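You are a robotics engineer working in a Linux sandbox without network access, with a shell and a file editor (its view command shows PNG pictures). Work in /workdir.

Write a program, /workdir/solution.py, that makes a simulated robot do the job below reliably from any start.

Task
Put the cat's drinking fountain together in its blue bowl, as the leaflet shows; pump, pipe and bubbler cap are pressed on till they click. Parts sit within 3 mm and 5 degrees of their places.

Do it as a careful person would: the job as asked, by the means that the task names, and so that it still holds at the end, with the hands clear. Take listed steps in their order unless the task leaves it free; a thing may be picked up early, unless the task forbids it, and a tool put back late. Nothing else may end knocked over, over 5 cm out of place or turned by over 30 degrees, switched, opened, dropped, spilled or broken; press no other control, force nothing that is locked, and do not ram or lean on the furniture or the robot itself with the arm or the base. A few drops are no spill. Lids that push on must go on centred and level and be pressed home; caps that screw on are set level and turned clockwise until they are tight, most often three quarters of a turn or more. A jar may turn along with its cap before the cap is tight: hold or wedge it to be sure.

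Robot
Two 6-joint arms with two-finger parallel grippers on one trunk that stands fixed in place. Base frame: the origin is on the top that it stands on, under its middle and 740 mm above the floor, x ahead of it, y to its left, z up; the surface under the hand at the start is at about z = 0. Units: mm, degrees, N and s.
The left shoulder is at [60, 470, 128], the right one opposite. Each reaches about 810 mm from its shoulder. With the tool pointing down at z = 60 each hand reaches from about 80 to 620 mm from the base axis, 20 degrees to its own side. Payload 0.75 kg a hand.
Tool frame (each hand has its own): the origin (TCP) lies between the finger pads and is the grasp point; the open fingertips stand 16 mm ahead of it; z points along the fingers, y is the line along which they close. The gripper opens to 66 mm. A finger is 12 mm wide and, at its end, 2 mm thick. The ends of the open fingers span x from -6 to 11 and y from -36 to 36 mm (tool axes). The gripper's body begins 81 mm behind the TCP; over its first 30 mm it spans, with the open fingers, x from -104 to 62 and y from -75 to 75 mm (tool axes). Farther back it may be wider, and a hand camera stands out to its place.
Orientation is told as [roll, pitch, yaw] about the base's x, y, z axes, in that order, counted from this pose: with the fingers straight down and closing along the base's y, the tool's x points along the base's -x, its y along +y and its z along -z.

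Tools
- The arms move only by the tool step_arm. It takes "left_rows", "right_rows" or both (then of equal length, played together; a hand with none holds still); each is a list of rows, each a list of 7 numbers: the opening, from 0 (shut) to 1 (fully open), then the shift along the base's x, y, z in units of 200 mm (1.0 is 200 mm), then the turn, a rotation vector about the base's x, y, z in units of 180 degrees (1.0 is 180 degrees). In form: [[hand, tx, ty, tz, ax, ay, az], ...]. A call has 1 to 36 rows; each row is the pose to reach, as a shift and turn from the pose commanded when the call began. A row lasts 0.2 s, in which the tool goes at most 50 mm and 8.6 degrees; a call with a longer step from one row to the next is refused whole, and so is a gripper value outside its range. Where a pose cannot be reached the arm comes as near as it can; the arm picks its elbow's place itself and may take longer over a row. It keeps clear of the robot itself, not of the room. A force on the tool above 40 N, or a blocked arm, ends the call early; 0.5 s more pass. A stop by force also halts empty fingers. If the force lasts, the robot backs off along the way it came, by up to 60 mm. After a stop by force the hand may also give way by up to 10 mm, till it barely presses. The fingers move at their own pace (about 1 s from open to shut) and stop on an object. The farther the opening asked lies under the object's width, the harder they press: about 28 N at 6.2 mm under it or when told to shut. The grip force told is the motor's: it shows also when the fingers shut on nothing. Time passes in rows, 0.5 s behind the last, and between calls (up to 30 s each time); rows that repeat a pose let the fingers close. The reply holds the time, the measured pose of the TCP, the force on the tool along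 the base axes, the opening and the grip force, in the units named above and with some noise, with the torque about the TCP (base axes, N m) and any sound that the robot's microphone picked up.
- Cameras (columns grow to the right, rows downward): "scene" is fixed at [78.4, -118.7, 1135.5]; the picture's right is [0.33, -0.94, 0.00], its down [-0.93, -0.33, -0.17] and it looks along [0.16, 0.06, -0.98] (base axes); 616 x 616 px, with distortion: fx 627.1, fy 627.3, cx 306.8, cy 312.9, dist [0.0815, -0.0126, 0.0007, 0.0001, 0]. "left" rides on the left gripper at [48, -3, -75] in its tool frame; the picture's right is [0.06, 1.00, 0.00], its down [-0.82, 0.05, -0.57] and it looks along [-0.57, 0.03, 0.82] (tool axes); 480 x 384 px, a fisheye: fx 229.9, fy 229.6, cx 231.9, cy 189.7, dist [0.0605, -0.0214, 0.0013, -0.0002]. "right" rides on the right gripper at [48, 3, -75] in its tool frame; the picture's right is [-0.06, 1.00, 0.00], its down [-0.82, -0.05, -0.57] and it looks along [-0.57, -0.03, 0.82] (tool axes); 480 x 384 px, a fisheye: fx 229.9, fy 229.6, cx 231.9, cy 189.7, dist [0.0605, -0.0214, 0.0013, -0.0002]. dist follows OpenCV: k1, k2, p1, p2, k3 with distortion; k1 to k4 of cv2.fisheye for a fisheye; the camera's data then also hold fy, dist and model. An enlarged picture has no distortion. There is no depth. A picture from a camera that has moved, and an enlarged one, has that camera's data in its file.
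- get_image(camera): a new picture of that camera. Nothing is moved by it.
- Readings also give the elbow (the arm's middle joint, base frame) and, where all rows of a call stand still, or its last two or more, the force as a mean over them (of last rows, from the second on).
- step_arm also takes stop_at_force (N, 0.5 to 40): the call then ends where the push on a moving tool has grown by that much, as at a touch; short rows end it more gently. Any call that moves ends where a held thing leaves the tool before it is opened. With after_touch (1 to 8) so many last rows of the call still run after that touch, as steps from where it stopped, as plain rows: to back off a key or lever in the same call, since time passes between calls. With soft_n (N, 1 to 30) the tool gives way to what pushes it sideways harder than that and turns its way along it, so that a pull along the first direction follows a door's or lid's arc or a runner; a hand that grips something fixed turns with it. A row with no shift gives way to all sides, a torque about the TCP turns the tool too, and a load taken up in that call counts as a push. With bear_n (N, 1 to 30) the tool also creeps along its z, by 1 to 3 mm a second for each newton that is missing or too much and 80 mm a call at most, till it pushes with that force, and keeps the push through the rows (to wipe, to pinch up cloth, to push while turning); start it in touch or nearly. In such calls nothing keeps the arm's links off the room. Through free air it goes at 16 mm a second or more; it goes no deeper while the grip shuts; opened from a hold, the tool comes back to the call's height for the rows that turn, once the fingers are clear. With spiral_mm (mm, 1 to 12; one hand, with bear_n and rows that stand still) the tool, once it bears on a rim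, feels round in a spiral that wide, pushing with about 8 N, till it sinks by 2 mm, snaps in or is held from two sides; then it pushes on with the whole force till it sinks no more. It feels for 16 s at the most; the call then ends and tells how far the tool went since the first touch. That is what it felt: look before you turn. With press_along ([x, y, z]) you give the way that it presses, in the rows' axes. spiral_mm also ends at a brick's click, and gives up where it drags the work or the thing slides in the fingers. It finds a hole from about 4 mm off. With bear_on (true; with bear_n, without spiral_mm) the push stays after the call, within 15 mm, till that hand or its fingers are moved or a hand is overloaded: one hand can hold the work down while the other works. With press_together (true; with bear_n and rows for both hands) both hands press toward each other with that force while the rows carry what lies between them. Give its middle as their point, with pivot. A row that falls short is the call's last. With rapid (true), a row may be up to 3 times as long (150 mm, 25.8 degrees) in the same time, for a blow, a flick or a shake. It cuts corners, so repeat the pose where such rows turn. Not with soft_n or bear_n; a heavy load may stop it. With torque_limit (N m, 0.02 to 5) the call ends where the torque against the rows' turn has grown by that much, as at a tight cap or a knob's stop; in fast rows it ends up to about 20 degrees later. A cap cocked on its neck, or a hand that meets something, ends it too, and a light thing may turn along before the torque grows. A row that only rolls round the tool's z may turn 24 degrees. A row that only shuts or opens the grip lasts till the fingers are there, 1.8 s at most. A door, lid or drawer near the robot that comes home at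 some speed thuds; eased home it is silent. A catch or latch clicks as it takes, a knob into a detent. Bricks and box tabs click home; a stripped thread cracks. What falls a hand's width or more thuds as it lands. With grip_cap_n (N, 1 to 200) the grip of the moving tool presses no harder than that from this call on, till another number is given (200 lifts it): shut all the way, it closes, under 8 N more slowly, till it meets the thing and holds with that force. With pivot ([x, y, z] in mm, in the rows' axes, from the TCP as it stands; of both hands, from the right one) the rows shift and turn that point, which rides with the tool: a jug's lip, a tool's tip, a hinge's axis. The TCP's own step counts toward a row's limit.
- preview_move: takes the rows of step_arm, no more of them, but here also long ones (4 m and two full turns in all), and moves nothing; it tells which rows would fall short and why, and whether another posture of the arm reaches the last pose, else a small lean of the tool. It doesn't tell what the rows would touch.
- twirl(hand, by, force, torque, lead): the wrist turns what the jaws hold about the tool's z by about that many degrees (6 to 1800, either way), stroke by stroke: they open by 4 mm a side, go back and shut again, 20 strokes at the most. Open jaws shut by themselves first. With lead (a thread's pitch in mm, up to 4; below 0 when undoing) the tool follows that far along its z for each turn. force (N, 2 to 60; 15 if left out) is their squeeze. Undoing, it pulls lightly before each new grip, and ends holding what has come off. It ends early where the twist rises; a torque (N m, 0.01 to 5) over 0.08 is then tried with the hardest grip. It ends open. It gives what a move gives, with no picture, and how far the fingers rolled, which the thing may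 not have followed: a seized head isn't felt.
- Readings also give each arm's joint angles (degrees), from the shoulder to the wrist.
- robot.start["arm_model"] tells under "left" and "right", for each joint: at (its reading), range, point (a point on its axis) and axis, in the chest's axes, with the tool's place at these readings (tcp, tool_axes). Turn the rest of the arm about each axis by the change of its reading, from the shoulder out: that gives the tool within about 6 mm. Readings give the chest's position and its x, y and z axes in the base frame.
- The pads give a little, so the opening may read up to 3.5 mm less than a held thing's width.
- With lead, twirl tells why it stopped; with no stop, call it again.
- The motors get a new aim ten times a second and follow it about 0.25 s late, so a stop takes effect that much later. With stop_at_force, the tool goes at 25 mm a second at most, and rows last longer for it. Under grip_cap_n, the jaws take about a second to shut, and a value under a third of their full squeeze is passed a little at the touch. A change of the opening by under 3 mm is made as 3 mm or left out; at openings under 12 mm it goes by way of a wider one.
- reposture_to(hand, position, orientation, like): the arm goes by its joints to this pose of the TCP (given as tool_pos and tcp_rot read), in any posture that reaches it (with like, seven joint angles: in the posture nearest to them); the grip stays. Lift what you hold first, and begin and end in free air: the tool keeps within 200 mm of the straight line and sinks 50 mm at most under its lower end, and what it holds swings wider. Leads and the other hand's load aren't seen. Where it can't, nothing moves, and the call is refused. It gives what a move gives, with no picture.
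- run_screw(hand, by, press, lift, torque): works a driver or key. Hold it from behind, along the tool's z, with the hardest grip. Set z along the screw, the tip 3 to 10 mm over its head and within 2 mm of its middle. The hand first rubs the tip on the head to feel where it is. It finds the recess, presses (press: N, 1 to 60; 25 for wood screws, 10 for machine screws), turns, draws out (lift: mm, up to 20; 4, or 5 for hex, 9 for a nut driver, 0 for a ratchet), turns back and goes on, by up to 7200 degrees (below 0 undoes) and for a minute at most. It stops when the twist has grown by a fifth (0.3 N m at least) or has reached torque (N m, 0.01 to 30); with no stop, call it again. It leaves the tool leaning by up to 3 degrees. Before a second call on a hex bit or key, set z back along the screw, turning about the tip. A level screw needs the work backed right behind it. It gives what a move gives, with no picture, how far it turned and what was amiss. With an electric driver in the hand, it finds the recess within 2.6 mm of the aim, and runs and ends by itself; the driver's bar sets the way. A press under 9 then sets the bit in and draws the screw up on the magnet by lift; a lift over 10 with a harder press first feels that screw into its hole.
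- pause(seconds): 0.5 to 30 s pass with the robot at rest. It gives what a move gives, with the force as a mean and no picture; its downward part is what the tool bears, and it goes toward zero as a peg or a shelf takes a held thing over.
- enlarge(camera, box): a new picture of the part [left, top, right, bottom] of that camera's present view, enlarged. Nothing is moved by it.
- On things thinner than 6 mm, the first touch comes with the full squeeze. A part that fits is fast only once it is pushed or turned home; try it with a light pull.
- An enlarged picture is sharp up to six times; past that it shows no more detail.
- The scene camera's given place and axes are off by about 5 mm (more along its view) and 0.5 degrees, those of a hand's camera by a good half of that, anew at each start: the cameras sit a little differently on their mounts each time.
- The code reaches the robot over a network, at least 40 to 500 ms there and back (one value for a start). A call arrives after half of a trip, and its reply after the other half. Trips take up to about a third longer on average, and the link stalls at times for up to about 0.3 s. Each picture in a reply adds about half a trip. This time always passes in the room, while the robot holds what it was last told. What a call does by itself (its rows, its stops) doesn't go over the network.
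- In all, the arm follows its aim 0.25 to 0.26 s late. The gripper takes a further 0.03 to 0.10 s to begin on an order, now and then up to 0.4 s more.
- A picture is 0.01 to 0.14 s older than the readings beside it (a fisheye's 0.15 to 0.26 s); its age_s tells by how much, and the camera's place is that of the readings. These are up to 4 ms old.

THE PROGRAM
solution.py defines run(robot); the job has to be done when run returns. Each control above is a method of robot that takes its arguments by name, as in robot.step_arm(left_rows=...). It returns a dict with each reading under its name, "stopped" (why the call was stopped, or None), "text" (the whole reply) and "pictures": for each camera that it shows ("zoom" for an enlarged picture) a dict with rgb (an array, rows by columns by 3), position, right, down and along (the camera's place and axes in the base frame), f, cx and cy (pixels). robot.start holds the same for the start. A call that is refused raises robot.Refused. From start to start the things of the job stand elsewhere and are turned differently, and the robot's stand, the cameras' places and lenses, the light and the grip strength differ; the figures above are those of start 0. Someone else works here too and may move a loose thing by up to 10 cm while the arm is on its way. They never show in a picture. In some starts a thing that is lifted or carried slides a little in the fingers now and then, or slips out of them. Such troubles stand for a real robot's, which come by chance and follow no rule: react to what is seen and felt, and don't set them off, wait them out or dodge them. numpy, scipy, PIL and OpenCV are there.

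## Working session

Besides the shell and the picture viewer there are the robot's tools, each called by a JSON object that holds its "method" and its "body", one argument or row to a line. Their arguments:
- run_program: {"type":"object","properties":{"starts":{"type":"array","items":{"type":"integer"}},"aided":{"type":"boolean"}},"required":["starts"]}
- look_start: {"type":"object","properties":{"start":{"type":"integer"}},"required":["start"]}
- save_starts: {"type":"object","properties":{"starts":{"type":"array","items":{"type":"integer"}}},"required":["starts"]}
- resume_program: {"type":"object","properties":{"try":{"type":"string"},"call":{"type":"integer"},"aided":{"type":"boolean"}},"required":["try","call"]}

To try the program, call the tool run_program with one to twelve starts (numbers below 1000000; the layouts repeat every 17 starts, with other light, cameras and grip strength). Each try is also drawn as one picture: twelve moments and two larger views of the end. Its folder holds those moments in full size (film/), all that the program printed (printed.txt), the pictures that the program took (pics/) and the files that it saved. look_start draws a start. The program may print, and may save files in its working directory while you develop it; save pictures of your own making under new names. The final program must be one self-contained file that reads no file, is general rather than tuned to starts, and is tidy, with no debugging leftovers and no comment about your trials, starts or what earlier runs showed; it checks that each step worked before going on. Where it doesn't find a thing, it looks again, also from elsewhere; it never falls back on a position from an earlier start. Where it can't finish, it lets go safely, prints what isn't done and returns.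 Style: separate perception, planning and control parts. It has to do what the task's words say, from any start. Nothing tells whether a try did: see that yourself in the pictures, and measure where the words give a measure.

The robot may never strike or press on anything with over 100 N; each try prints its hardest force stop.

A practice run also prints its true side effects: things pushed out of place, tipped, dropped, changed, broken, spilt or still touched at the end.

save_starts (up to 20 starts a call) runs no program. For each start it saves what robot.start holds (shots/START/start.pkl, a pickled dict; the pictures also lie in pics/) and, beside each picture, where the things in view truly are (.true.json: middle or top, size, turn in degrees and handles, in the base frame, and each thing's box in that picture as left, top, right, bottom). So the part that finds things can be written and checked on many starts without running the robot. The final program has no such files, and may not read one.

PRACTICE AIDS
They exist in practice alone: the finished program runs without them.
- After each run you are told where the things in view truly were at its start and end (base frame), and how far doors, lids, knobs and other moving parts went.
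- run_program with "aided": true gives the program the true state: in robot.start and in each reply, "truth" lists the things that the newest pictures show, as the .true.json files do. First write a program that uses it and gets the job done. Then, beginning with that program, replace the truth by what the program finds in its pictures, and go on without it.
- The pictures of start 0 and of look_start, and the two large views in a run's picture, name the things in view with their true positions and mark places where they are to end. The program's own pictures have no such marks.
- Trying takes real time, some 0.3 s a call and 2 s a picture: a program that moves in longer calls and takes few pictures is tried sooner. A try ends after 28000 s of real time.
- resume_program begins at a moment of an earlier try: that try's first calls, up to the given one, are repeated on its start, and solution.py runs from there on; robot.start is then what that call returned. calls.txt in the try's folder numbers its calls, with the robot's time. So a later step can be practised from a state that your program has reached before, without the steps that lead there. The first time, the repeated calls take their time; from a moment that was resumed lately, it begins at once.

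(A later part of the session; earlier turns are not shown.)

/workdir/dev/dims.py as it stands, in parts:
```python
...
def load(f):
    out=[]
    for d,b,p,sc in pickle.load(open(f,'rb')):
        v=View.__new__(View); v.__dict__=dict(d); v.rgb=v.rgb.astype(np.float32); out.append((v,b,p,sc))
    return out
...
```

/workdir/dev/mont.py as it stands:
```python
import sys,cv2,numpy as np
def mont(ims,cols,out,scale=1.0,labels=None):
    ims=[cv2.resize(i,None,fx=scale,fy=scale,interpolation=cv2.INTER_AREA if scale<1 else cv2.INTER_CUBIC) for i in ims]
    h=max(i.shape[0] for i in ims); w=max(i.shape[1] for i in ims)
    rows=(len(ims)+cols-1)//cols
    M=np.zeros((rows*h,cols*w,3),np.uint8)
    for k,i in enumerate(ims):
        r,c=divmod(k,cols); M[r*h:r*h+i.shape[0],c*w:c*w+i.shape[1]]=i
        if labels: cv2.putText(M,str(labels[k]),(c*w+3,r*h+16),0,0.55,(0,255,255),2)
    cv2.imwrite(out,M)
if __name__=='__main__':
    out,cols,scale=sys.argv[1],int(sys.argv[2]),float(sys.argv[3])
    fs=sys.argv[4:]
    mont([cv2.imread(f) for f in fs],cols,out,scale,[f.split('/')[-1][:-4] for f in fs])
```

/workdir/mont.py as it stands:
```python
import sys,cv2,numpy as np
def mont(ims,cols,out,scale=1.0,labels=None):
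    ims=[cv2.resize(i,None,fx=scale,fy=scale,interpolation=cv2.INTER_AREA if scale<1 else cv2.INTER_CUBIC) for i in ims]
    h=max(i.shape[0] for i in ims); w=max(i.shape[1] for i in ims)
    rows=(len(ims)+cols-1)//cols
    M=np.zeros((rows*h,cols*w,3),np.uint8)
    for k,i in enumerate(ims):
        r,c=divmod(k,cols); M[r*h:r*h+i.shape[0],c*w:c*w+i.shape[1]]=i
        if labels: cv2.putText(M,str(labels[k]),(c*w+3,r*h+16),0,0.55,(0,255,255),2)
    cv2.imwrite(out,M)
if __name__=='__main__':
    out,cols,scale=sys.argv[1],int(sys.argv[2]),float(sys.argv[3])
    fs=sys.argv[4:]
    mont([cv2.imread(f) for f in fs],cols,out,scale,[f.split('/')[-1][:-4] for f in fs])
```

{"method": "run_program", "body": {
  "starts": [4000,4001,4002,4003,4004,4005,4006,4007,4008,4009]
}}

```text
start 4000: the program ran to its end; ended at 777 s after 415 calls; force stops 0; side effects: none; picture: runs/030_start4000/film.png
truly, at the start (base frame, mm): fountain bowl middle [315.0, 6.0, 40.0], turned -76.0 degrees; foam sleeve middle [414.0, 317.0, 13.0], turned -133.0 degrees; filter tray middle [244.0, 382.0, 12.0], turned 55.0 degrees; filter pod middle [112.0, -115.0, 9.0], turned 82.0 degrees; filter pod middle [163.0, 92.0, 9.0], turned -80.0 degrees; filter pod middle [218.0, 175.0, 9.0], turned 14.0 degrees; drinking dish middle [298.0, -399.0, 10.0], turned -90.0 degrees; seal ring middle [303.0, 167.0, 5.0], turned -44.0 degrees; spill cup middle [418.0, -200.0, 10.0], turned -28.0 degrees; water pump middle [162.0, -32.0, 24.0], turned 69.0 degrees; riser pipe middle [524.0, 334.0, 11.0], turned 90.0 degrees; bubbler cap middle [475.0, -336.0, 12.0], turned -126.0 degrees; leaflet middle [609.0, 45.0, 133.0], turned -90.0 degrees
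truly, at the end (base frame, mm): fountain bowl middle [315.0, 6.0, 40.0], turned -76.0 degrees; foam sleeve middle [315.0, 6.0, 27.0], turned -167.0 degrees; filter tray middle [315.0, 5.0, 62.0], turned 17.0 degrees; filter pod middle [348.0, 39.0, 62.0], turned -30.0 degrees; drinking dish middle [315.0, 6.0, 85.0], turned -59.0 degrees; seal ring middle [315.0, 6.0, 100.0], turned -45.0 degrees; spill cup middle [316.0, 6.0, 115.0], turned 4.0 degrees; riser pipe middle [315.0, 6.0, 87.0], turned -173.0 degrees; bubbler cap middle [315.0, 6.0, 134.0], turned -80.0 degrees
Looking again: the dish left the fingers.
The fountain is put together.

start 4001: the program ran to its end; ended at 603 s after 401 calls; force stops 0; side effects: none; picture: runs/030_start4001/film.png
truly, at the start (base frame, mm): fountain bowl middle [344.0, 57.0, 40.0], turned -79.0 degrees; foam sleeve middle [284.0, 214.0, 13.0], turned -7.0 degrees; filter tray middle [233.0, 459.0, 12.0], turned -32.0 degrees; filter pod middle [182.0, 5.0, 9.0], turned 145.0 degrees; filter pod middle [149.0, -120.0, 9.0], turned 163.0 degrees; filter pod middle [397.0, -99.0, 9.0], turned -67.0 degrees; drinking dish middle [257.0, -345.0, 10.0], turned 138.0 degrees; seal ring middle [490.0, 354.0, 5.0], turned 27.0 degrees; spill cup middle [495.0, -263.0, 10.0], turned 30.0 degrees; water pump middle [95.0, 134.0, 24.0], turned -60.0 degrees; riser pipe middle [406.0, 368.0, 11.0], turned -110.0 degrees; bubbler cap middle [586.0, -241.0, 12.0], turned -73.0 degrees; leaflet middle [622.0, 20.0, 133.0], turned -88.0 degrees
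truly, at the end (base frame, mm): fountain bowl middle [344.0, 57.0, 40.0], turned -79.0 degrees; foam sleeve middle [343.0, 56.0, 27.0], turned -17.0 degrees; filter tray middle [345.0, 57.0, 62.0], turned 164.0 degrees; filter pod middle [378.0, 24.0, 62.0], turned 6.0 degrees; drinking dish middle [345.0, 57.0, 85.0], turned 120.0 degrees; seal ring middle [344.0, 57.0, 100.0], turned -12.0 degrees; spill cup middle [345.0, 58.0, 115.0], turned 44.0 degrees; riser pipe middle [344.0, 57.0, 87.0], turned -147.0 degrees; bubbler cap middle [344.0, 57.0, 134.0], turned -56.0 degrees
The fountain is put together.

start 4002: the program ran to its end; ended at 675 s after 465 calls; force stops 0; side effects: none; picture: runs/030_start4002/film.png
truly, at the start (base frame, mm): fountain bowl middle [305.0, 80.0, 40.0], turned -90.0 degrees; foam sleeve middle [147.0, 22.0, 13.0], turned -97.0 degrees; filter tray middle [347.0, 346.0, 12.0], turned -73.0 degrees; filter pod middle [380.0, -52.0, 9.0], turned -129.0 degrees; filter pod middle [183.0, -110.0, 9.0], turned 112.0 degrees; filter pod middle [485.0, -156.0, 9.0], turned 60.0 degrees; drinking dish middle [199.0, -285.0, 10.0], turned 29.0 degrees; seal ring middle [68.0, 269.0, 5.0], turned -150.0 degrees; spill cup middle [415.0, -294.0, 10.0], turned -27.0 degrees; water pump middle [580.0, 401.0, 24.0], turned -16.0 degrees; riser pipe middle [440.0, 99.0, 11.0], turned 93.0 degrees; bubbler cap middle [614.0, -168.0, 12.0], turned 116.0 degrees; leaflet middle [613.0, 112.0, 133.0], turned -84.0 degrees
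truly, at the end (base frame, mm): fountain bowl middle [305.0, 80.0, 40.0], turned -90.0 degrees; filter tray middle [305.0, 81.0, 62.0], turned -105.0 degrees; filter pod middle [260.0, 94.0, 62.0], turned -179.0 degrees; filter pod middle [339.0, 115.0, 62.0], turned 61.0 degrees; drinking dish middle [305.0, 81.0, 85.0], turned -19.0 degrees; seal ring middle [306.0, 80.0, 100.0], turned -120.0 degrees; spill cup middle [305.0, 81.0, 115.0], turned -27.0 degrees; water pump middle [305.0, 80.0, 32.0], turned -148.0 degrees; riser pipe middle [305.0, 80.0, 87.0], turned 24.0 degrees; bubbler cap middle [305.0, 80.0, 134.0], turned 143.0 degrees
Looking again: the dish left the fingers.
The ring is not home yet.
The fountain is put together.

start 4003: the program ran to its end; ended at 624 s after 427 calls; force stops 0; side effects: none; picture: runs/030_start4003/film.png
truly, at the start (base frame, mm): fountain bowl middle [337.0, -41.0, 40.0], turned -87.0 degrees; foam sleeve middle [322.0, 129.0, 13.0], turned -128.0 degrees; filter tray middle [299.0, 363.0, 12.0], turned -16.0 degrees; filter pod middle [182.0, -79.0, 9.0], turned 100.0 degrees; filter pod middle [164.0, -12.0, 9.0], turned 102.0 degrees; filter pod middle [275.0, -183.0, 9.0], turned 128.0 degrees; drinking dish middle [245.0, -364.0, 10.0], turned 122.0 degrees; seal ring middle [377.0, 224.0, 5.0], turned -21.0 degrees; spill cup middle [446.0, -188.0, 10.0], turned 22.0 degrees; water pump middle [219.0, 155.0, 24.0], turned 35.0 degrees; riser pipe middle [588.0, 251.0, 11.0], turned 84.0 degrees; bubbler cap middle [422.0, -392.0, 12.0], turned -34.0 degrees; leaflet middle [614.0, -40.0, 133.0], turned -92.0 degrees
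truly, at the end (base frame, mm): fountain bowl middle [337.0, -41.0, 40.0], turned -87.0 degrees; foam sleeve middle [337.0, -41.0, 27.0], turned -165.0 degrees; filter tray middle [336.0, -41.0, 62.0], turned -17.0 degrees; drinking dish middle [337.0, -42.0, 85.0], turned 151.0 degrees; seal ring middle [337.0, -42.0, 100.0], turned -95.0 degrees; spill cup middle [336.0, -42.0, 115.0], turned 56.0 degrees; water pump middle [337.0, -41.0, 32.0], turned 35.0 degrees; riser pipe middle [337.0, -41.0, 87.0], turned -178.0 degrees; bubbler cap middle [337.0, -41.0, 134.0], turned -5.0 degrees
Looking again: the ring has caught and turned.
The fountain is put together.

start 4004: the program ran to its end; ended at 645 s after 421 calls; force stops 0; side effects: none; picture: runs/030_start4004/film.png
truly, at the start (base frame, mm): fountain bowl middle [305.0, 30.0, 40.0], turned -90.0 degrees; foam sleeve middle [100.0, 93.0, 13.0], turned -30.0 degrees; filter tray middle [172.0, 287.0, 12.0], turned -1.0 degrees; filter pod middle [87.0, -70.0, 9.0], turned 108.0 degrees; filter pod middle [160.0, -21.0, 9.0], turned 125.0 degrees; filter pod middle [303.0, 164.0, 9.0], turned -119.0 degrees; drinking dish middle [310.0, -187.0, 10.0], turned 88.0 degrees; seal ring middle [422.0, 183.0, 5.0], turned 85.0 degrees; spill cup middle [564.0, -243.0, 10.0], turned 49.0 degrees; water pump middle [381.0, 291.0, 24.0], turned 151.0 degrees; riser pipe middle [475.0, 391.0, 11.0], turned -30.0 degrees; leaflet middle [597.0, 64.0, 133.0], turned -100.0 degrees
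truly, at the end (base frame, mm): fountain bowl middle [305.0, 30.0, 40.0], turned -90.0 degrees; drinking dish middle [305.0, 31.0, 85.0], turned 72.0 degrees; seal ring middle [305.0, 30.0, 100.0], turned 78.0 degrees; spill cup middle [305.0, 30.0, 115.0], turned 109.0 degrees; riser pipe middle [305.0, 30.0, 87.0], turned -131.0 degrees; bubbler cap middle [305.0, 30.0, 134.0], turned -68.0 degrees
Looking again: the ring left the fingers.
The fountain is put together.

start 4005: the program ran to its end; ended at 705 s after 420 calls; force stops 0; side effects: none; picture: runs/030_start4005/film.png
truly, at the start (base frame, mm): fountain bowl middle [255.0, -20.0, 40.0], turned -90.0 degrees; foam sleeve middle [95.0, 78.0, 13.0], turned 167.0 degrees; filter tray middle [206.0, 298.0, 12.0], turned -115.0 degrees; filter pod middle [124.0, -183.0, 9.0], turned 42.0 degrees; filter pod middle [340.0, 131.0, 9.0], turned -2.0 degrees; filter pod middle [111.0, -57.0, 9.0], turned -154.0 degrees; drinking dish middle [226.0, -383.0, 10.0], turned 179.0 degrees; seal ring middle [382.0, -23.0, 5.0], turned 42.0 degrees; spill cup middle [395.0, -427.0, 10.0], turned 100.0 degrees; water pump middle [463.0, 351.0, 24.0], turned -50.0 degrees; riser pipe middle [219.0, 135.0, 11.0], turned 27.0 degrees; bubbler cap middle [238.0, -239.0, 12.0], turned 16.0 degrees; leaflet middle [543.0, 18.0, 133.0], turned -89.0 degrees
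truly, at the end (base frame, mm): fountain bowl middle [255.0, -20.0, 40.0], turned -90.0 degrees; filter tray middle [255.0, -21.0, 62.0], turned -90.0 degrees; filter pod middle [279.0, 20.0, 62.0], turned -60.0 degrees; drinking dish middle [255.0, -21.0, 85.0], turned 118.0 degrees; seal ring middle [255.0, -20.0, 100.0], turned -68.0 degrees; spill cup middle [255.0, -21.0, 115.0], turned 162.0 degrees; water pump middle [255.0, -20.0, 32.0], turned -139.0 degrees; riser pipe middle [255.0, -20.0, 87.0], turned 26.0 degrees; bubbler cap middle [255.0, -20.0, 134.0], turned 30.0 degrees
Looking again: the dish has turned in the fingers.
Looking again: the ring has caught and turned.
The fountain is put together.

start 4006: the program ran to its end; ended at 615 s after 405 calls; force stops 0; side effects: none; picture: runs/030_start4006/film.png
truly, at the start (base frame, mm): fountain bowl middle [248.0, 80.0, 40.0], turned -90.0 degrees; foam sleeve middle [52.0, 156.0, 13.0], turned 2.0 degrees; filter tray middle [313.0, 421.0, 12.0], turned -103.0 degrees; filter pod middle [100.0, 58.0, 9.0], turned -88.0 degrees; filter pod middle [267.0, -61.0, 9.0], turned -20.0 degrees; filter pod middle [529.0, -201.0, 9.0], turned -45.0 degrees; drinking dish middle [133.0, -230.0, 10.0], turned 134.0 degrees; seal ring middle [303.0, 247.0, 5.0], turned 124.0 degrees; spill cup middle [382.0, -175.0, 10.0], turned -82.0 degrees; water pump middle [185.0, 223.0, 24.0], turned 135.0 degrees; riser pipe middle [404.0, 101.0, 11.0], turned 105.0 degrees; bubbler cap middle [453.0, -195.0, 12.0], turned 22.0 degrees; leaflet middle [553.0, 72.0, 133.0], turned -92.0 degrees
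truly, at the end (base frame, mm): fountain bowl middle [248.0, 80.0, 40.0], turned -90.0 degrees; foam sleeve middle [249.0, 80.0, 27.0], turned 4.0 degrees; filter tray middle [249.0, 80.0, 62.0], turned -151.0 degrees; filter pod middle [227.0, 120.0, 62.0], turned -179.0 degrees; drinking dish middle [249.0, 80.0, 85.0], turned 72.0 degrees; seal ring middle [248.0, 80.0, 100.0], turned 93.0 degrees; spill cup middle [249.0, 80.0, 115.0], turned -52.0 degrees; water pump middle [248.0, 80.0, 32.0], turned 133.0 degrees; riser pipe middle [248.0, 80.0, 87.0], turned 27.0 degrees; bubbler cap middle [248.0, 80.0, 134.0], turned 98.0 degrees
Looking again: the tray is not where it was.
The fountain is put together.

start 4007: the program ran to its end; ended at 670 s after 416 calls; force stops 0; side effects: none; picture: runs/030_start4007/film.png
truly, at the start (base frame, mm): fountain bowl middle [305.0, 30.0, 40.0], turned -90.0 degrees; foam sleeve middle [183.0, 185.0, 13.0], turned 93.0 degrees; filter tray middle [343.0, 338.0, 12.0], turned 81.0 degrees; filter pod middle [175.0, -163.0, 9.0], turned -111.0 degrees; filter pod middle [268.0, -166.0, 9.0], turned -87.0 degrees; filter pod middle [338.0, -117.0, 9.0], turned 119.0 degrees; drinking dish middle [236.0, -328.0, 10.0], turned -163.0 degrees; seal ring middle [487.0, 258.0, 5.0], turned -88.0 degrees; spill cup middle [424.0, -421.0, 10.0], turned 112.0 degrees; water pump middle [111.0, 51.0, 24.0], turned -94.0 degrees; riser pipe middle [432.0, 26.0, 11.0], turned 89.0 degrees; bubbler cap middle [412.0, -327.0, 12.0], turned -125.0 degrees; leaflet middle [572.0, -71.0, 133.0], turned -92.0 degrees
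truly, at the end (base frame, mm): fountain bowl middle [305.0, 30.0, 40.0], turned -90.0 degrees; foam sleeve middle [304.0, 30.0, 27.0], turned 92.0 degrees; filter tray middle [305.0, 31.0, 62.0], turned 47.0 degrees; filter pod middle [315.0, 77.0, 62.0], turned 81.0 degrees; drinking dish middle [305.0, 31.0, 85.0], turned -174.0 degrees; seal ring middle [305.0, 30.0, 100.0], turned -115.0 degrees; spill cup middle [305.0, 31.0, 115.0], turned -171.0 degrees; riser pipe middle [305.0, 30.0, 87.0], turned -150.0 degrees; bubbler cap middle [305.0, 30.0, 134.0], turned -109.0 degrees
The fountain is put together.

start 4008: the program ran to its end; ended at 671 s after 404 calls; force stops 0; side effects: none; picture: runs/030_start4008/film.png
truly, at the start (base frame, mm): fountain bowl middle [360.0, -11.0, 40.0], turned -94.0 degrees; foam sleeve middle [261.0, 185.0, 13.0], turned -126.0 degrees; filter tray middle [207.0, 350.0, 12.0], turned -89.0 degrees; filter pod middle [202.0, 47.0, 9.0], turned 77.0 degrees; filter pod middle [169.0, -81.0, 9.0], turned 138.0 degrees; filter pod middle [481.0, -381.0, 9.0], turned -86.0 degrees; drinking dish middle [286.0, -290.0, 10.0], turned -112.0 degrees; seal ring middle [357.0, 145.0, 5.0], turned -21.0 degrees; spill cup middle [451.0, -230.0, 10.0], turned -85.0 degrees; water pump middle [117.0, -5.0, 24.0], turned 67.0 degrees; riser pipe middle [459.0, 255.0, 11.0], turned -93.0 degrees; bubbler cap middle [563.0, -251.0, 12.0], turned 113.0 degrees; leaflet middle [595.0, 29.0, 133.0], turned -91.0 degrees
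truly, at the end (base frame, mm): fountain bowl middle [361.0, -11.0, 40.0], turned -94.0 degrees; foam sleeve middle [360.0, -11.0, 27.0], turned -128.0 degrees; filter tray middle [361.0, -10.0, 62.0], turned 41.0 degrees; filter pod middle [315.0, -19.0, 62.0], turned 42.0 degrees; drinking dish middle [361.0, -12.0, 85.0], turned -101.0 degrees; seal ring middle [361.0, -12.0, 100.0], turned -33.0 degrees; spill cup middle [360.0, -12.0, 115.0], turned -59.0 degrees; riser pipe middle [361.0, -11.0, 87.0], turned 60.0 degrees; bubbler cap middle [361.0, -11.0, 134.0], turned 111.0 degrees
The fountain is put together.

start 4009: the program ran to its end; ended at 645 s after 418 calls; force stops 0; side effects: none; picture: runs/030_start4009/film.png
truly, at the start (base frame, mm): fountain bowl middle [305.0, 80.0, 40.0], turned -90.0 degrees; foam sleeve middle [408.0, 223.0, 13.0], turned -172.0 degrees; filter tray middle [264.0, 389.0, 12.0], turned 153.0 degrees; filter pod middle [236.0, -52.0, 9.0], turned 20.0 degrees; filter pod middle [128.0, 99.0, 9.0], turned 86.0 degrees; filter pod middle [448.0, -286.0, 9.0], turned 104.0 degrees; drinking dish middle [272.0, -317.0, 10.0], turned 35.0 degrees; seal ring middle [407.0, 410.0, 5.0], turned -99.0 degrees; spill cup middle [388.0, -118.0, 10.0], turned -83.0 degrees; water pump middle [128.0, 183.0, 24.0], turned 43.0 degrees; riser pipe middle [222.0, 205.0, 11.0], turned -179.0 degrees; bubbler cap middle [452.0, -212.0, 12.0], turned -153.0 degrees; leaflet middle [572.0, 165.0, 133.0], turned -89.0 degrees
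truly, at the end (base frame, mm): fountain bowl middle [305.0, 80.0, 40.0], turned -90.0 degrees; foam sleeve middle [305.0, 81.0, 27.0], turned 170.0 degrees; filter tray middle [305.0, 81.0, 62.0], turned 120.0 degrees; filter pod middle [346.0, 104.0, 62.0], turned -10.0 degrees; filter pod middle [264.0, 103.0, 62.0], turned 117.0 degrees; filter pod middle [305.0, 34.0, 62.0], turned 147.0 degrees; drinking dish middle [306.0, 81.0, 85.0], turned 20.0 degrees; seal ring middle [305.0, 80.0, 100.0], turned -173.0 degrees; spill cup middle [306.0, 79.0, 115.0], turned -53.0 degrees; water pump middle [305.0, 80.0, 32.0], turned 56.0 degrees; riser pipe middle [305.0, 80.0, 87.0], turned -148.0 degrees; bubbler cap middle [305.0, 80.0, 134.0], turned -152.0 degrees; leaflet middle [572.0, 165.0, 133.0], turned -89.0 degrees
Looking again: the sleeve left the fingers.
The fountain is put together.
```

```bash
cd /workdir && ls runs/030_start4004 runs/030_start4004/film; ls runs/030_start4004/pics | wc -l; ls runs/030_start4004/pics | sed -n '1,6p;200,206p'; head -5 runs/030_start4004/calls.txt | cut -c1-250; for s in 0 1 2 3 4 5 6 7 8 9; do echo 400$s $(grep -ciE "click|snap" runs/030_start400$s/calls.txt) $(grep -ciE "thud" runs/030_start400$s/calls.txt) $(grep -ciE "left the tool" runs/030_start400$s/calls.txt); done
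```

```text
runs/030_start4004:
calls.txt
film
film.png
pics
printed.txt
solution.py

runs/030_start4004/film:
00_0s.png
01_27s.png
02_65s.png
03_87s.png
04_112s.png
05_142s.png
06_199s.png
07_249s.png
08_320s.png
09_397s.png
10_555s.png
11_645s.png
226
000_left.json
000_left.png
000_right.json
000_right.png
000_scene.json
000_scene.png
401_zoom.png
412_zoom.json
412_zoom.png
415_zoom.json
415_zoom.png
417_zoom.json
417_zoom.png
1 3.7 s step_arm
2 7.4 s step_arm
3 10.5 s step_arm
4 10.6 s get_image
5 11.3 s enlarge
4000 0 0 0
4001 0 0 0
4002 0 0 0
4003 0 0 0
4004 0 0 0
4005 0 0 0
4006 0 0 0
4007 0 0 0
4008 0 0 0
4009 0 0 0
```

View /workdir/runs/030_start4004/film.png

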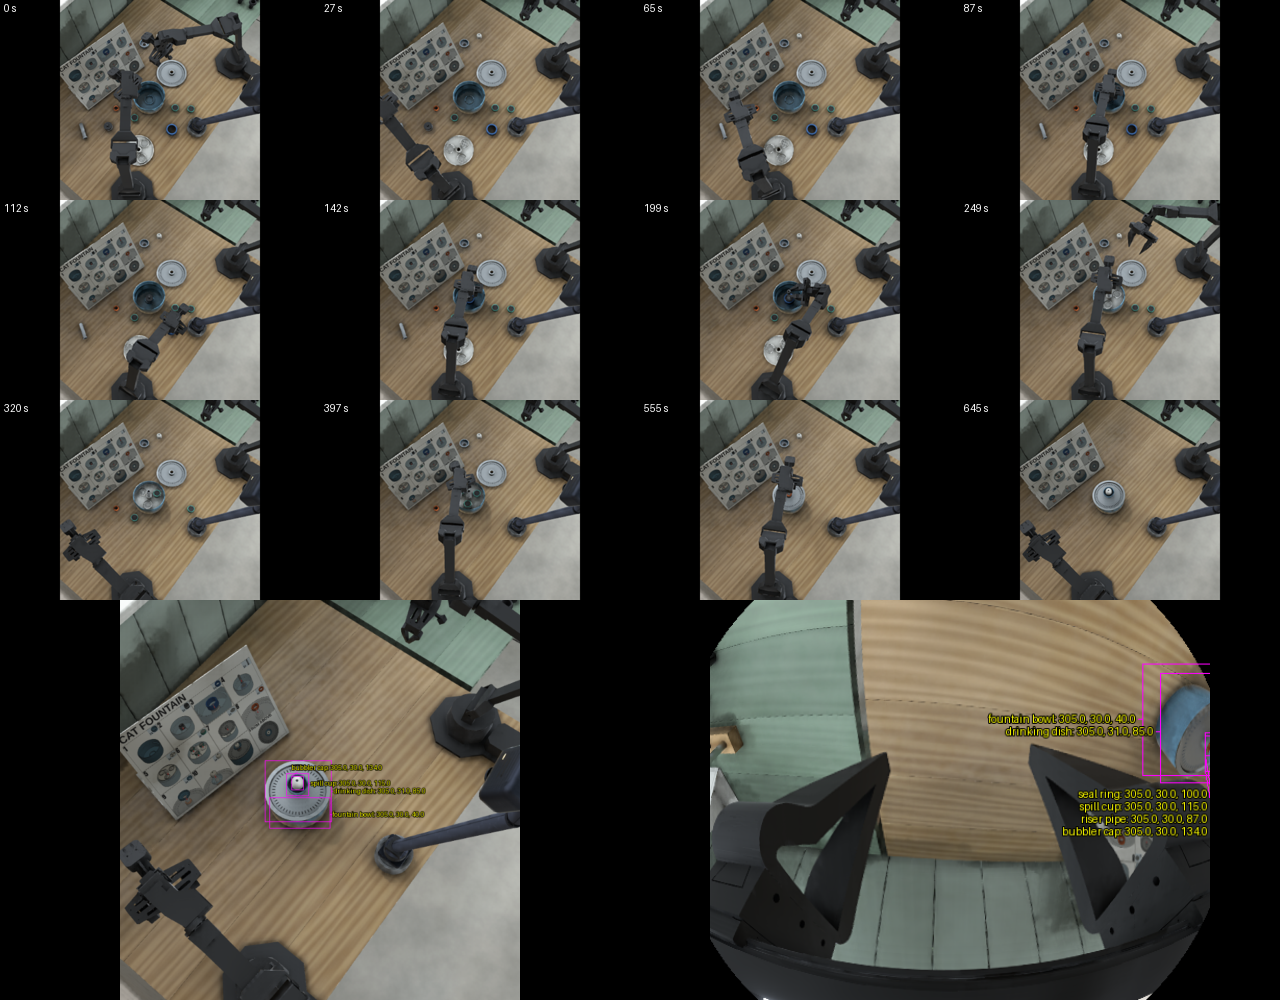

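```bash
cd /workdir && cat runs/030_start4004/pics/412_zoom.json | head -c 600; echo; cat > dev/t41.py <<'EOF'
# for each run: the last look into the bowl with pump+sleeve, with all pods, and at the finished fountain
import sys,glob,json,cv2,numpy as np
from mont import mont
bowl={5:(315,6),6:(344,57),7:(305,80),8:(337,-41),9:(305,30),10:(255,-20),11:(248,80),12:(305,30),13:(360,-11),14:(305,80)}
rows=[[],[],[]]
for d in sorted(glob.glob('/workdir/runs/%s*'%sys.argv[1])):
    n=int(d.split('start')[1]); b=np.array(bowl[n%17],float)
    calls=[l.split()[-1] for l in open(d+'/calls.txt')]
    insp=[]
    for f in sorted(glob.glob(d+'/pics/*_zoom.json')):
        j=json.load(open(f)); j=j.get('camera',j); k=int(f.split('/')[-1][:3])
        p=np.array(j['position']); a=np.array(j['along'])
        hit=p+a*(70-p[2])/a[2]
        if np.linalg.norm(hit[:2]-b)<70 and np.linalg.norm(p[:2]-b)>45: insp.append((k,f[:-4]+'png',p))
    def green(f):
        im=cv2.GaussianBlur(cv2.imread(f),(0,0),2).astype(float)+10; g=np.log(im[...,1])-0.5*np.log(im[...,0]*im[...,2]); g-=np.median(g)
        m=((g>0.13)&(im[...,0]>im[...,2])).astype(np.uint8); c,l,s,_=cv2.connectedComponentsWithStats(m); s=np.sort(s[1:,4])[::-1]
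        return s[2] if len(s)>2 else 0
    best=max(insp,key=lambda t:green(t[1]))
    print(n,len(insp),best[0],green(best[1]))
    for r,f in ((0,best[1]),(1,insp[-1][1])):
        im=cv2.imread(f); im=np.clip(im*min(3,230/np.percentile(im,99)),0,255).astype(np.uint8); im=cv2.resize(im,(300,300),interpolation=cv2.INTER_AREA); cv2.putText(im,str(n),(4,20),0,0.7,(0,0,255),2); rows[r].append(im)
mont(rows[0]+rows[1],5,'/workdir/tmp/a.png')
EOF
cd dev && python t41.py 030
```

```text
{"position": [237.6, 134.7, 240.8], "right": [0.8225, 0.5599, -0.1003], "down": [0.3177, -0.3059, 0.8975], "along": [0.4717, -0.7701, -0.4295], "f": 350.2, "cx": 235.7, "cy": 411.3, "age_s": 0.207}
4000 27 272 311
4001 15 273 911
4002 6 303 314
4003 21 299 178
4004 12 260 135
4005 23 257 1000
4006 14 298 1906
4007 14 313 899
4008 22 295 542
4009 15 166 2
```

View /workdir/tmp/a.png

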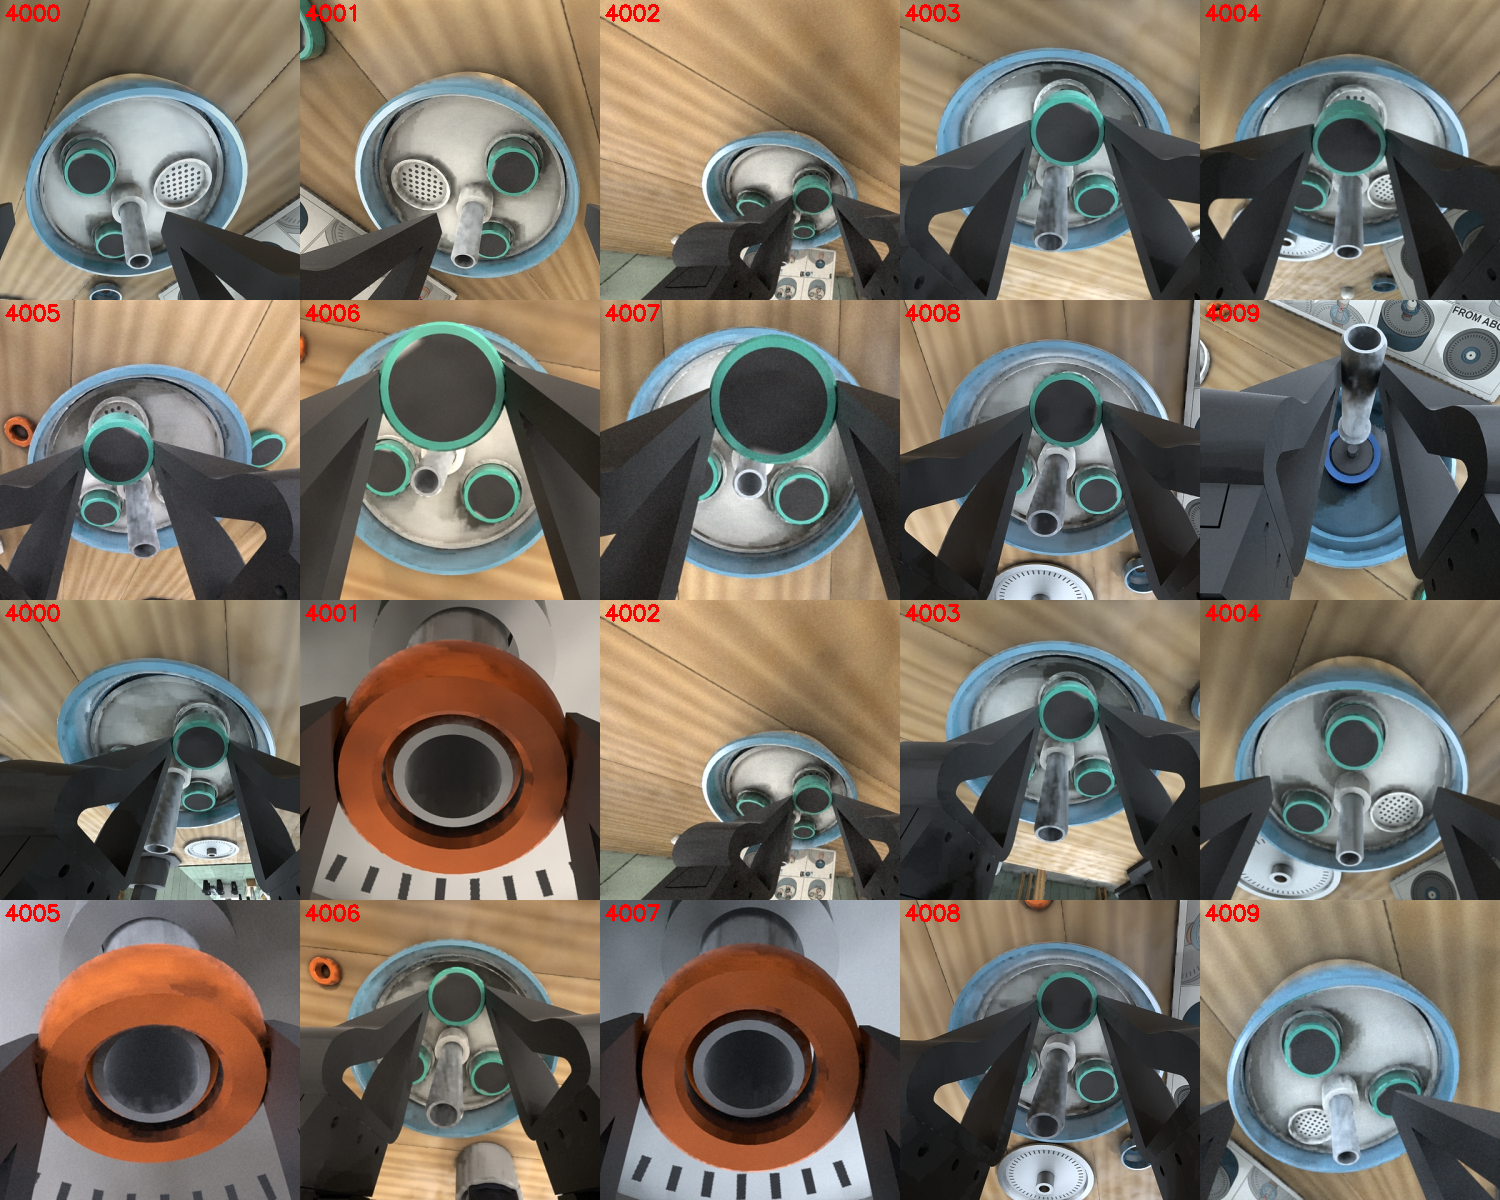

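```bash
cd /workdir && cat > dev/t41.py <<'EOF'
import sys,glob,json,cv2,numpy as np
from mont import mont
rows=[[],[]]
def blobs(f):
    im=cv2.GaussianBlur(cv2.imread(f),(0,0),1.5).astype(float)+10; L=np.log(im)
    g=L[...,1]-0.5*(L[...,0]+L[...,2]); b=L[...,0]-L[...,2]
    grey=np.abs(b)<0.3; g-=np.median(g[grey]); b-=np.median(b[grey])
    def areas(m): return np.r_[np.sort(cv2.connectedComponentsWithStats(m.astype(np.uint8))[2][1:,4])[::-1],0,0,0]
    return areas((g>0.13)&(b>0.05)&(b<0.6))
for d in sorted(glob.glob('/workdir/runs/%s*'%sys.argv[1])):
    n=int(d.split('start')[1])
    fs=sorted(glob.glob(d+'/pics/*_zoom.png'))
    J=[json.load(open(f[:-3]+'json')) for f in fs]
    last=J[-1]; 
    # the fountain's place: where the last check's camera looks
    A=[blobs(f) for f in fs]
    ks=[i for i,a in enumerate(A) if a[2]>60 and a[0]<5*a[2]+1500 and J[i]['position'][2]>180 and J[i]['position'][2]<260]
    for f in (fs[ks[-1]],fs[-1]):
        im=cv2.imread(f); im=np.clip(im*min(3,230/np.percentile(im,99)),0,255).astype(np.uint8); im=cv2.resize(im,(300,300),interpolation=cv2.INTER_AREA); cv2.putText(im,'%d %s'%(n,f.split('/')[-1][:3]),(4,20),0,0.7,(0,0,255),2); rows[f==fs[-1]].append(im)
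mont(rows[0]+rows[1],5,'/workdir/tmp/a.png')
EOF
cd dev && python t41.py 030
```

```text
numpy/_core/fromnumeric.py:3860: RuntimeWarning: Mean of empty slice.
  return _methods._mean(a, axis=axis, dtype=dtype,
numpy/_core/_methods.py:144: RuntimeWarning: invalid value encountered in scalar divide
  ret = ret.dtype.type(ret / rcount)
```

View /workdir/tmp/a.png

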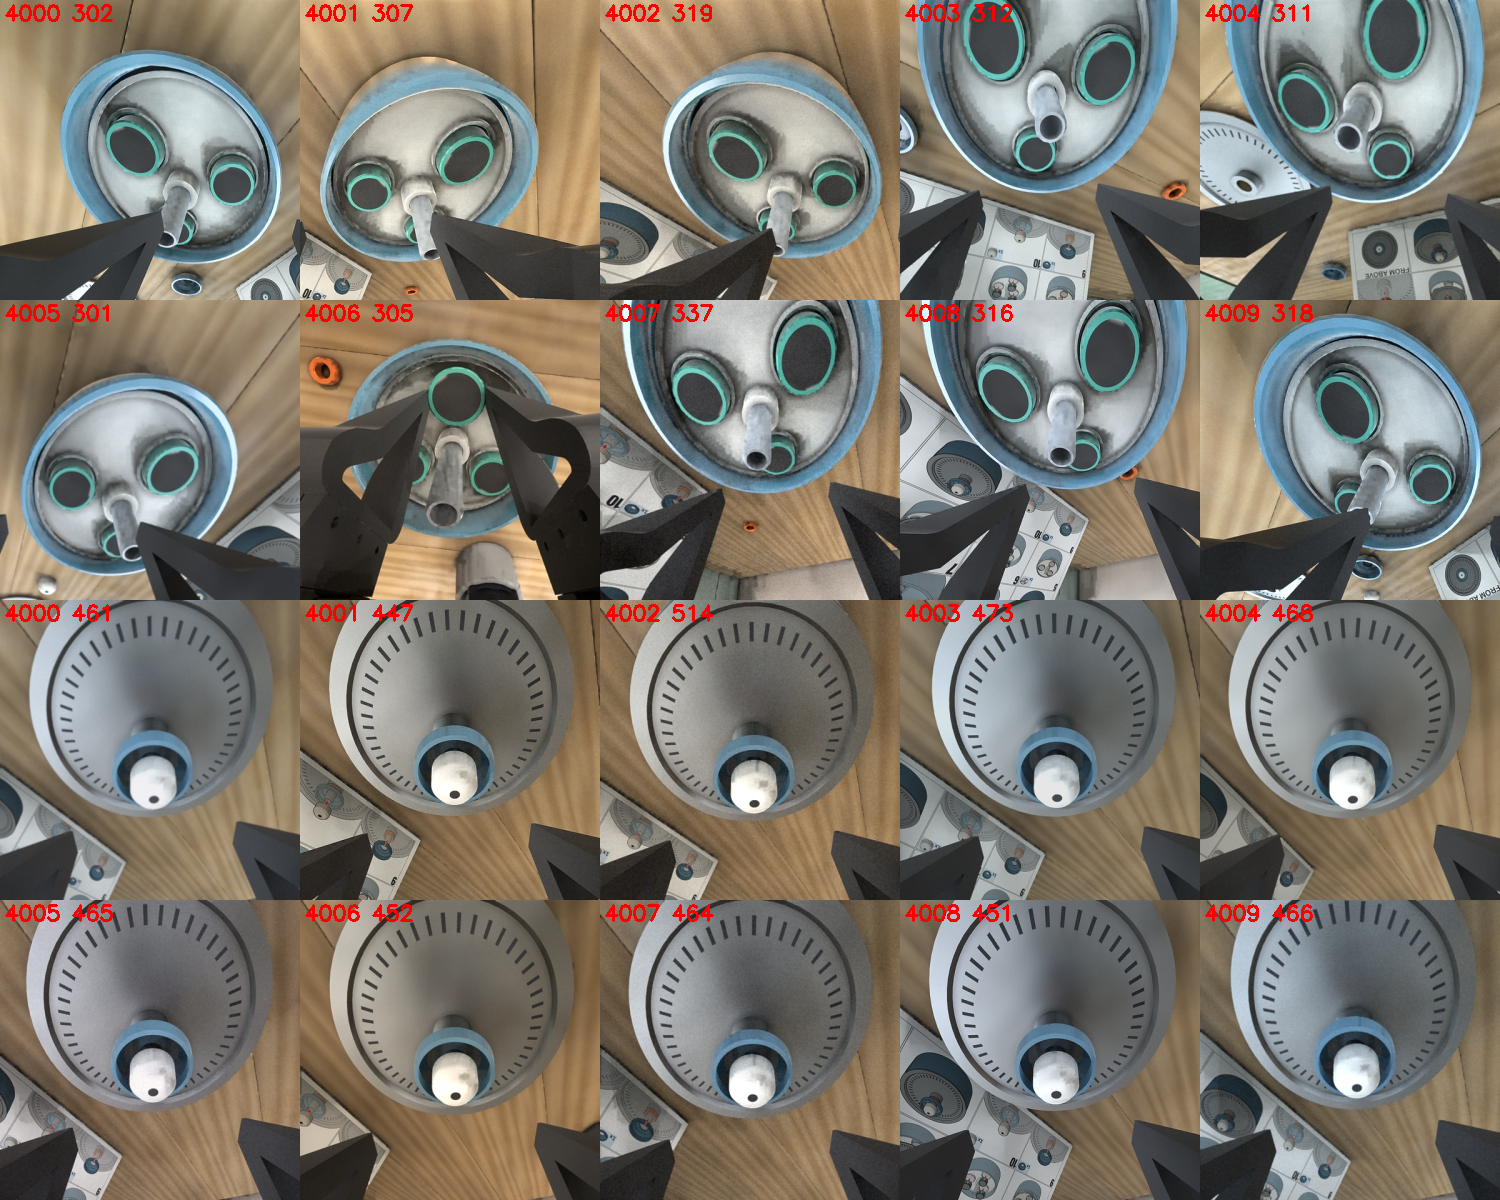

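```bash
cd /workdir && cat > dev/sheet.py <<'EOF'
# usage: sheet.py size cols run:from-to ...   (zoom and plain pictures by number)
import sys,glob,cv2,numpy as np
from mont import mont
size,cols=int(sys.argv[1]),int(sys.argv[2]); ims=[]
for a in sys.argv[3:]:
    run,r=a.split(':'); lo,hi=map(int,r.split('-')); d=glob.glob('/workdir/runs/'+run)[0]
    for f in sorted(glob.glob(d+'/pics/*.png')):
        k=int(f.split('/')[-1].split('_')[0])
        if lo<=k<=hi:
            im=cv2.imread(f); im=np.clip(im*min(3,230/np.percentile(im,99)),0,255).astype(np.uint8); im=cv2.resize(im,(size,size),interpolation=cv2.INTER_AREA); cv2.putText(im,'%s %d'%(d[-4:],k),(3,14),0,0.5,(0,0,255),2); ims.append(im)
print(len(ims)); mont(ims,cols,'/workdir/tmp/a.png')
EOF
cd dev && python sheet.py 180 8 030_start4006:306-316 030_start4002:100-135 030_start4004:100-135 030_start4005:100-135
```

```text
24
```

View /workdir/tmp/a.png

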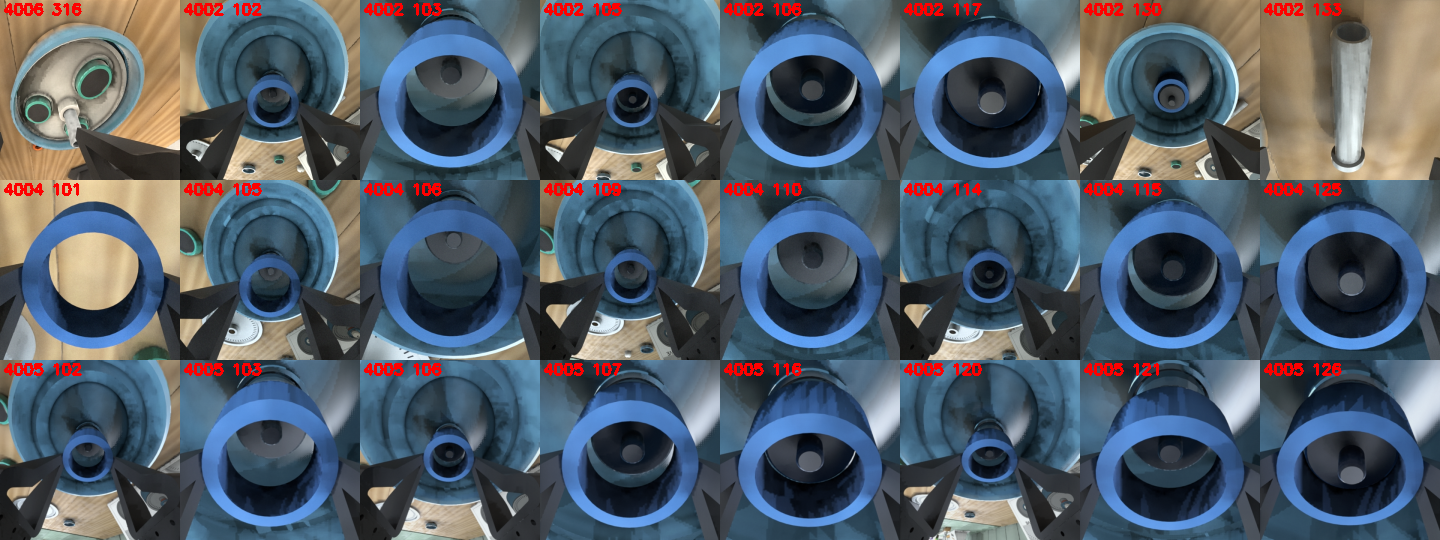

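```bash
cd /workdir/dev && python sheet.py 180 8 030_start4004:126-142 030_start4005:127-145 030_start4000:303-345 030_start4002:320-365 030_start4004:350-395 030_start4009:85-125
```

```text
49
```

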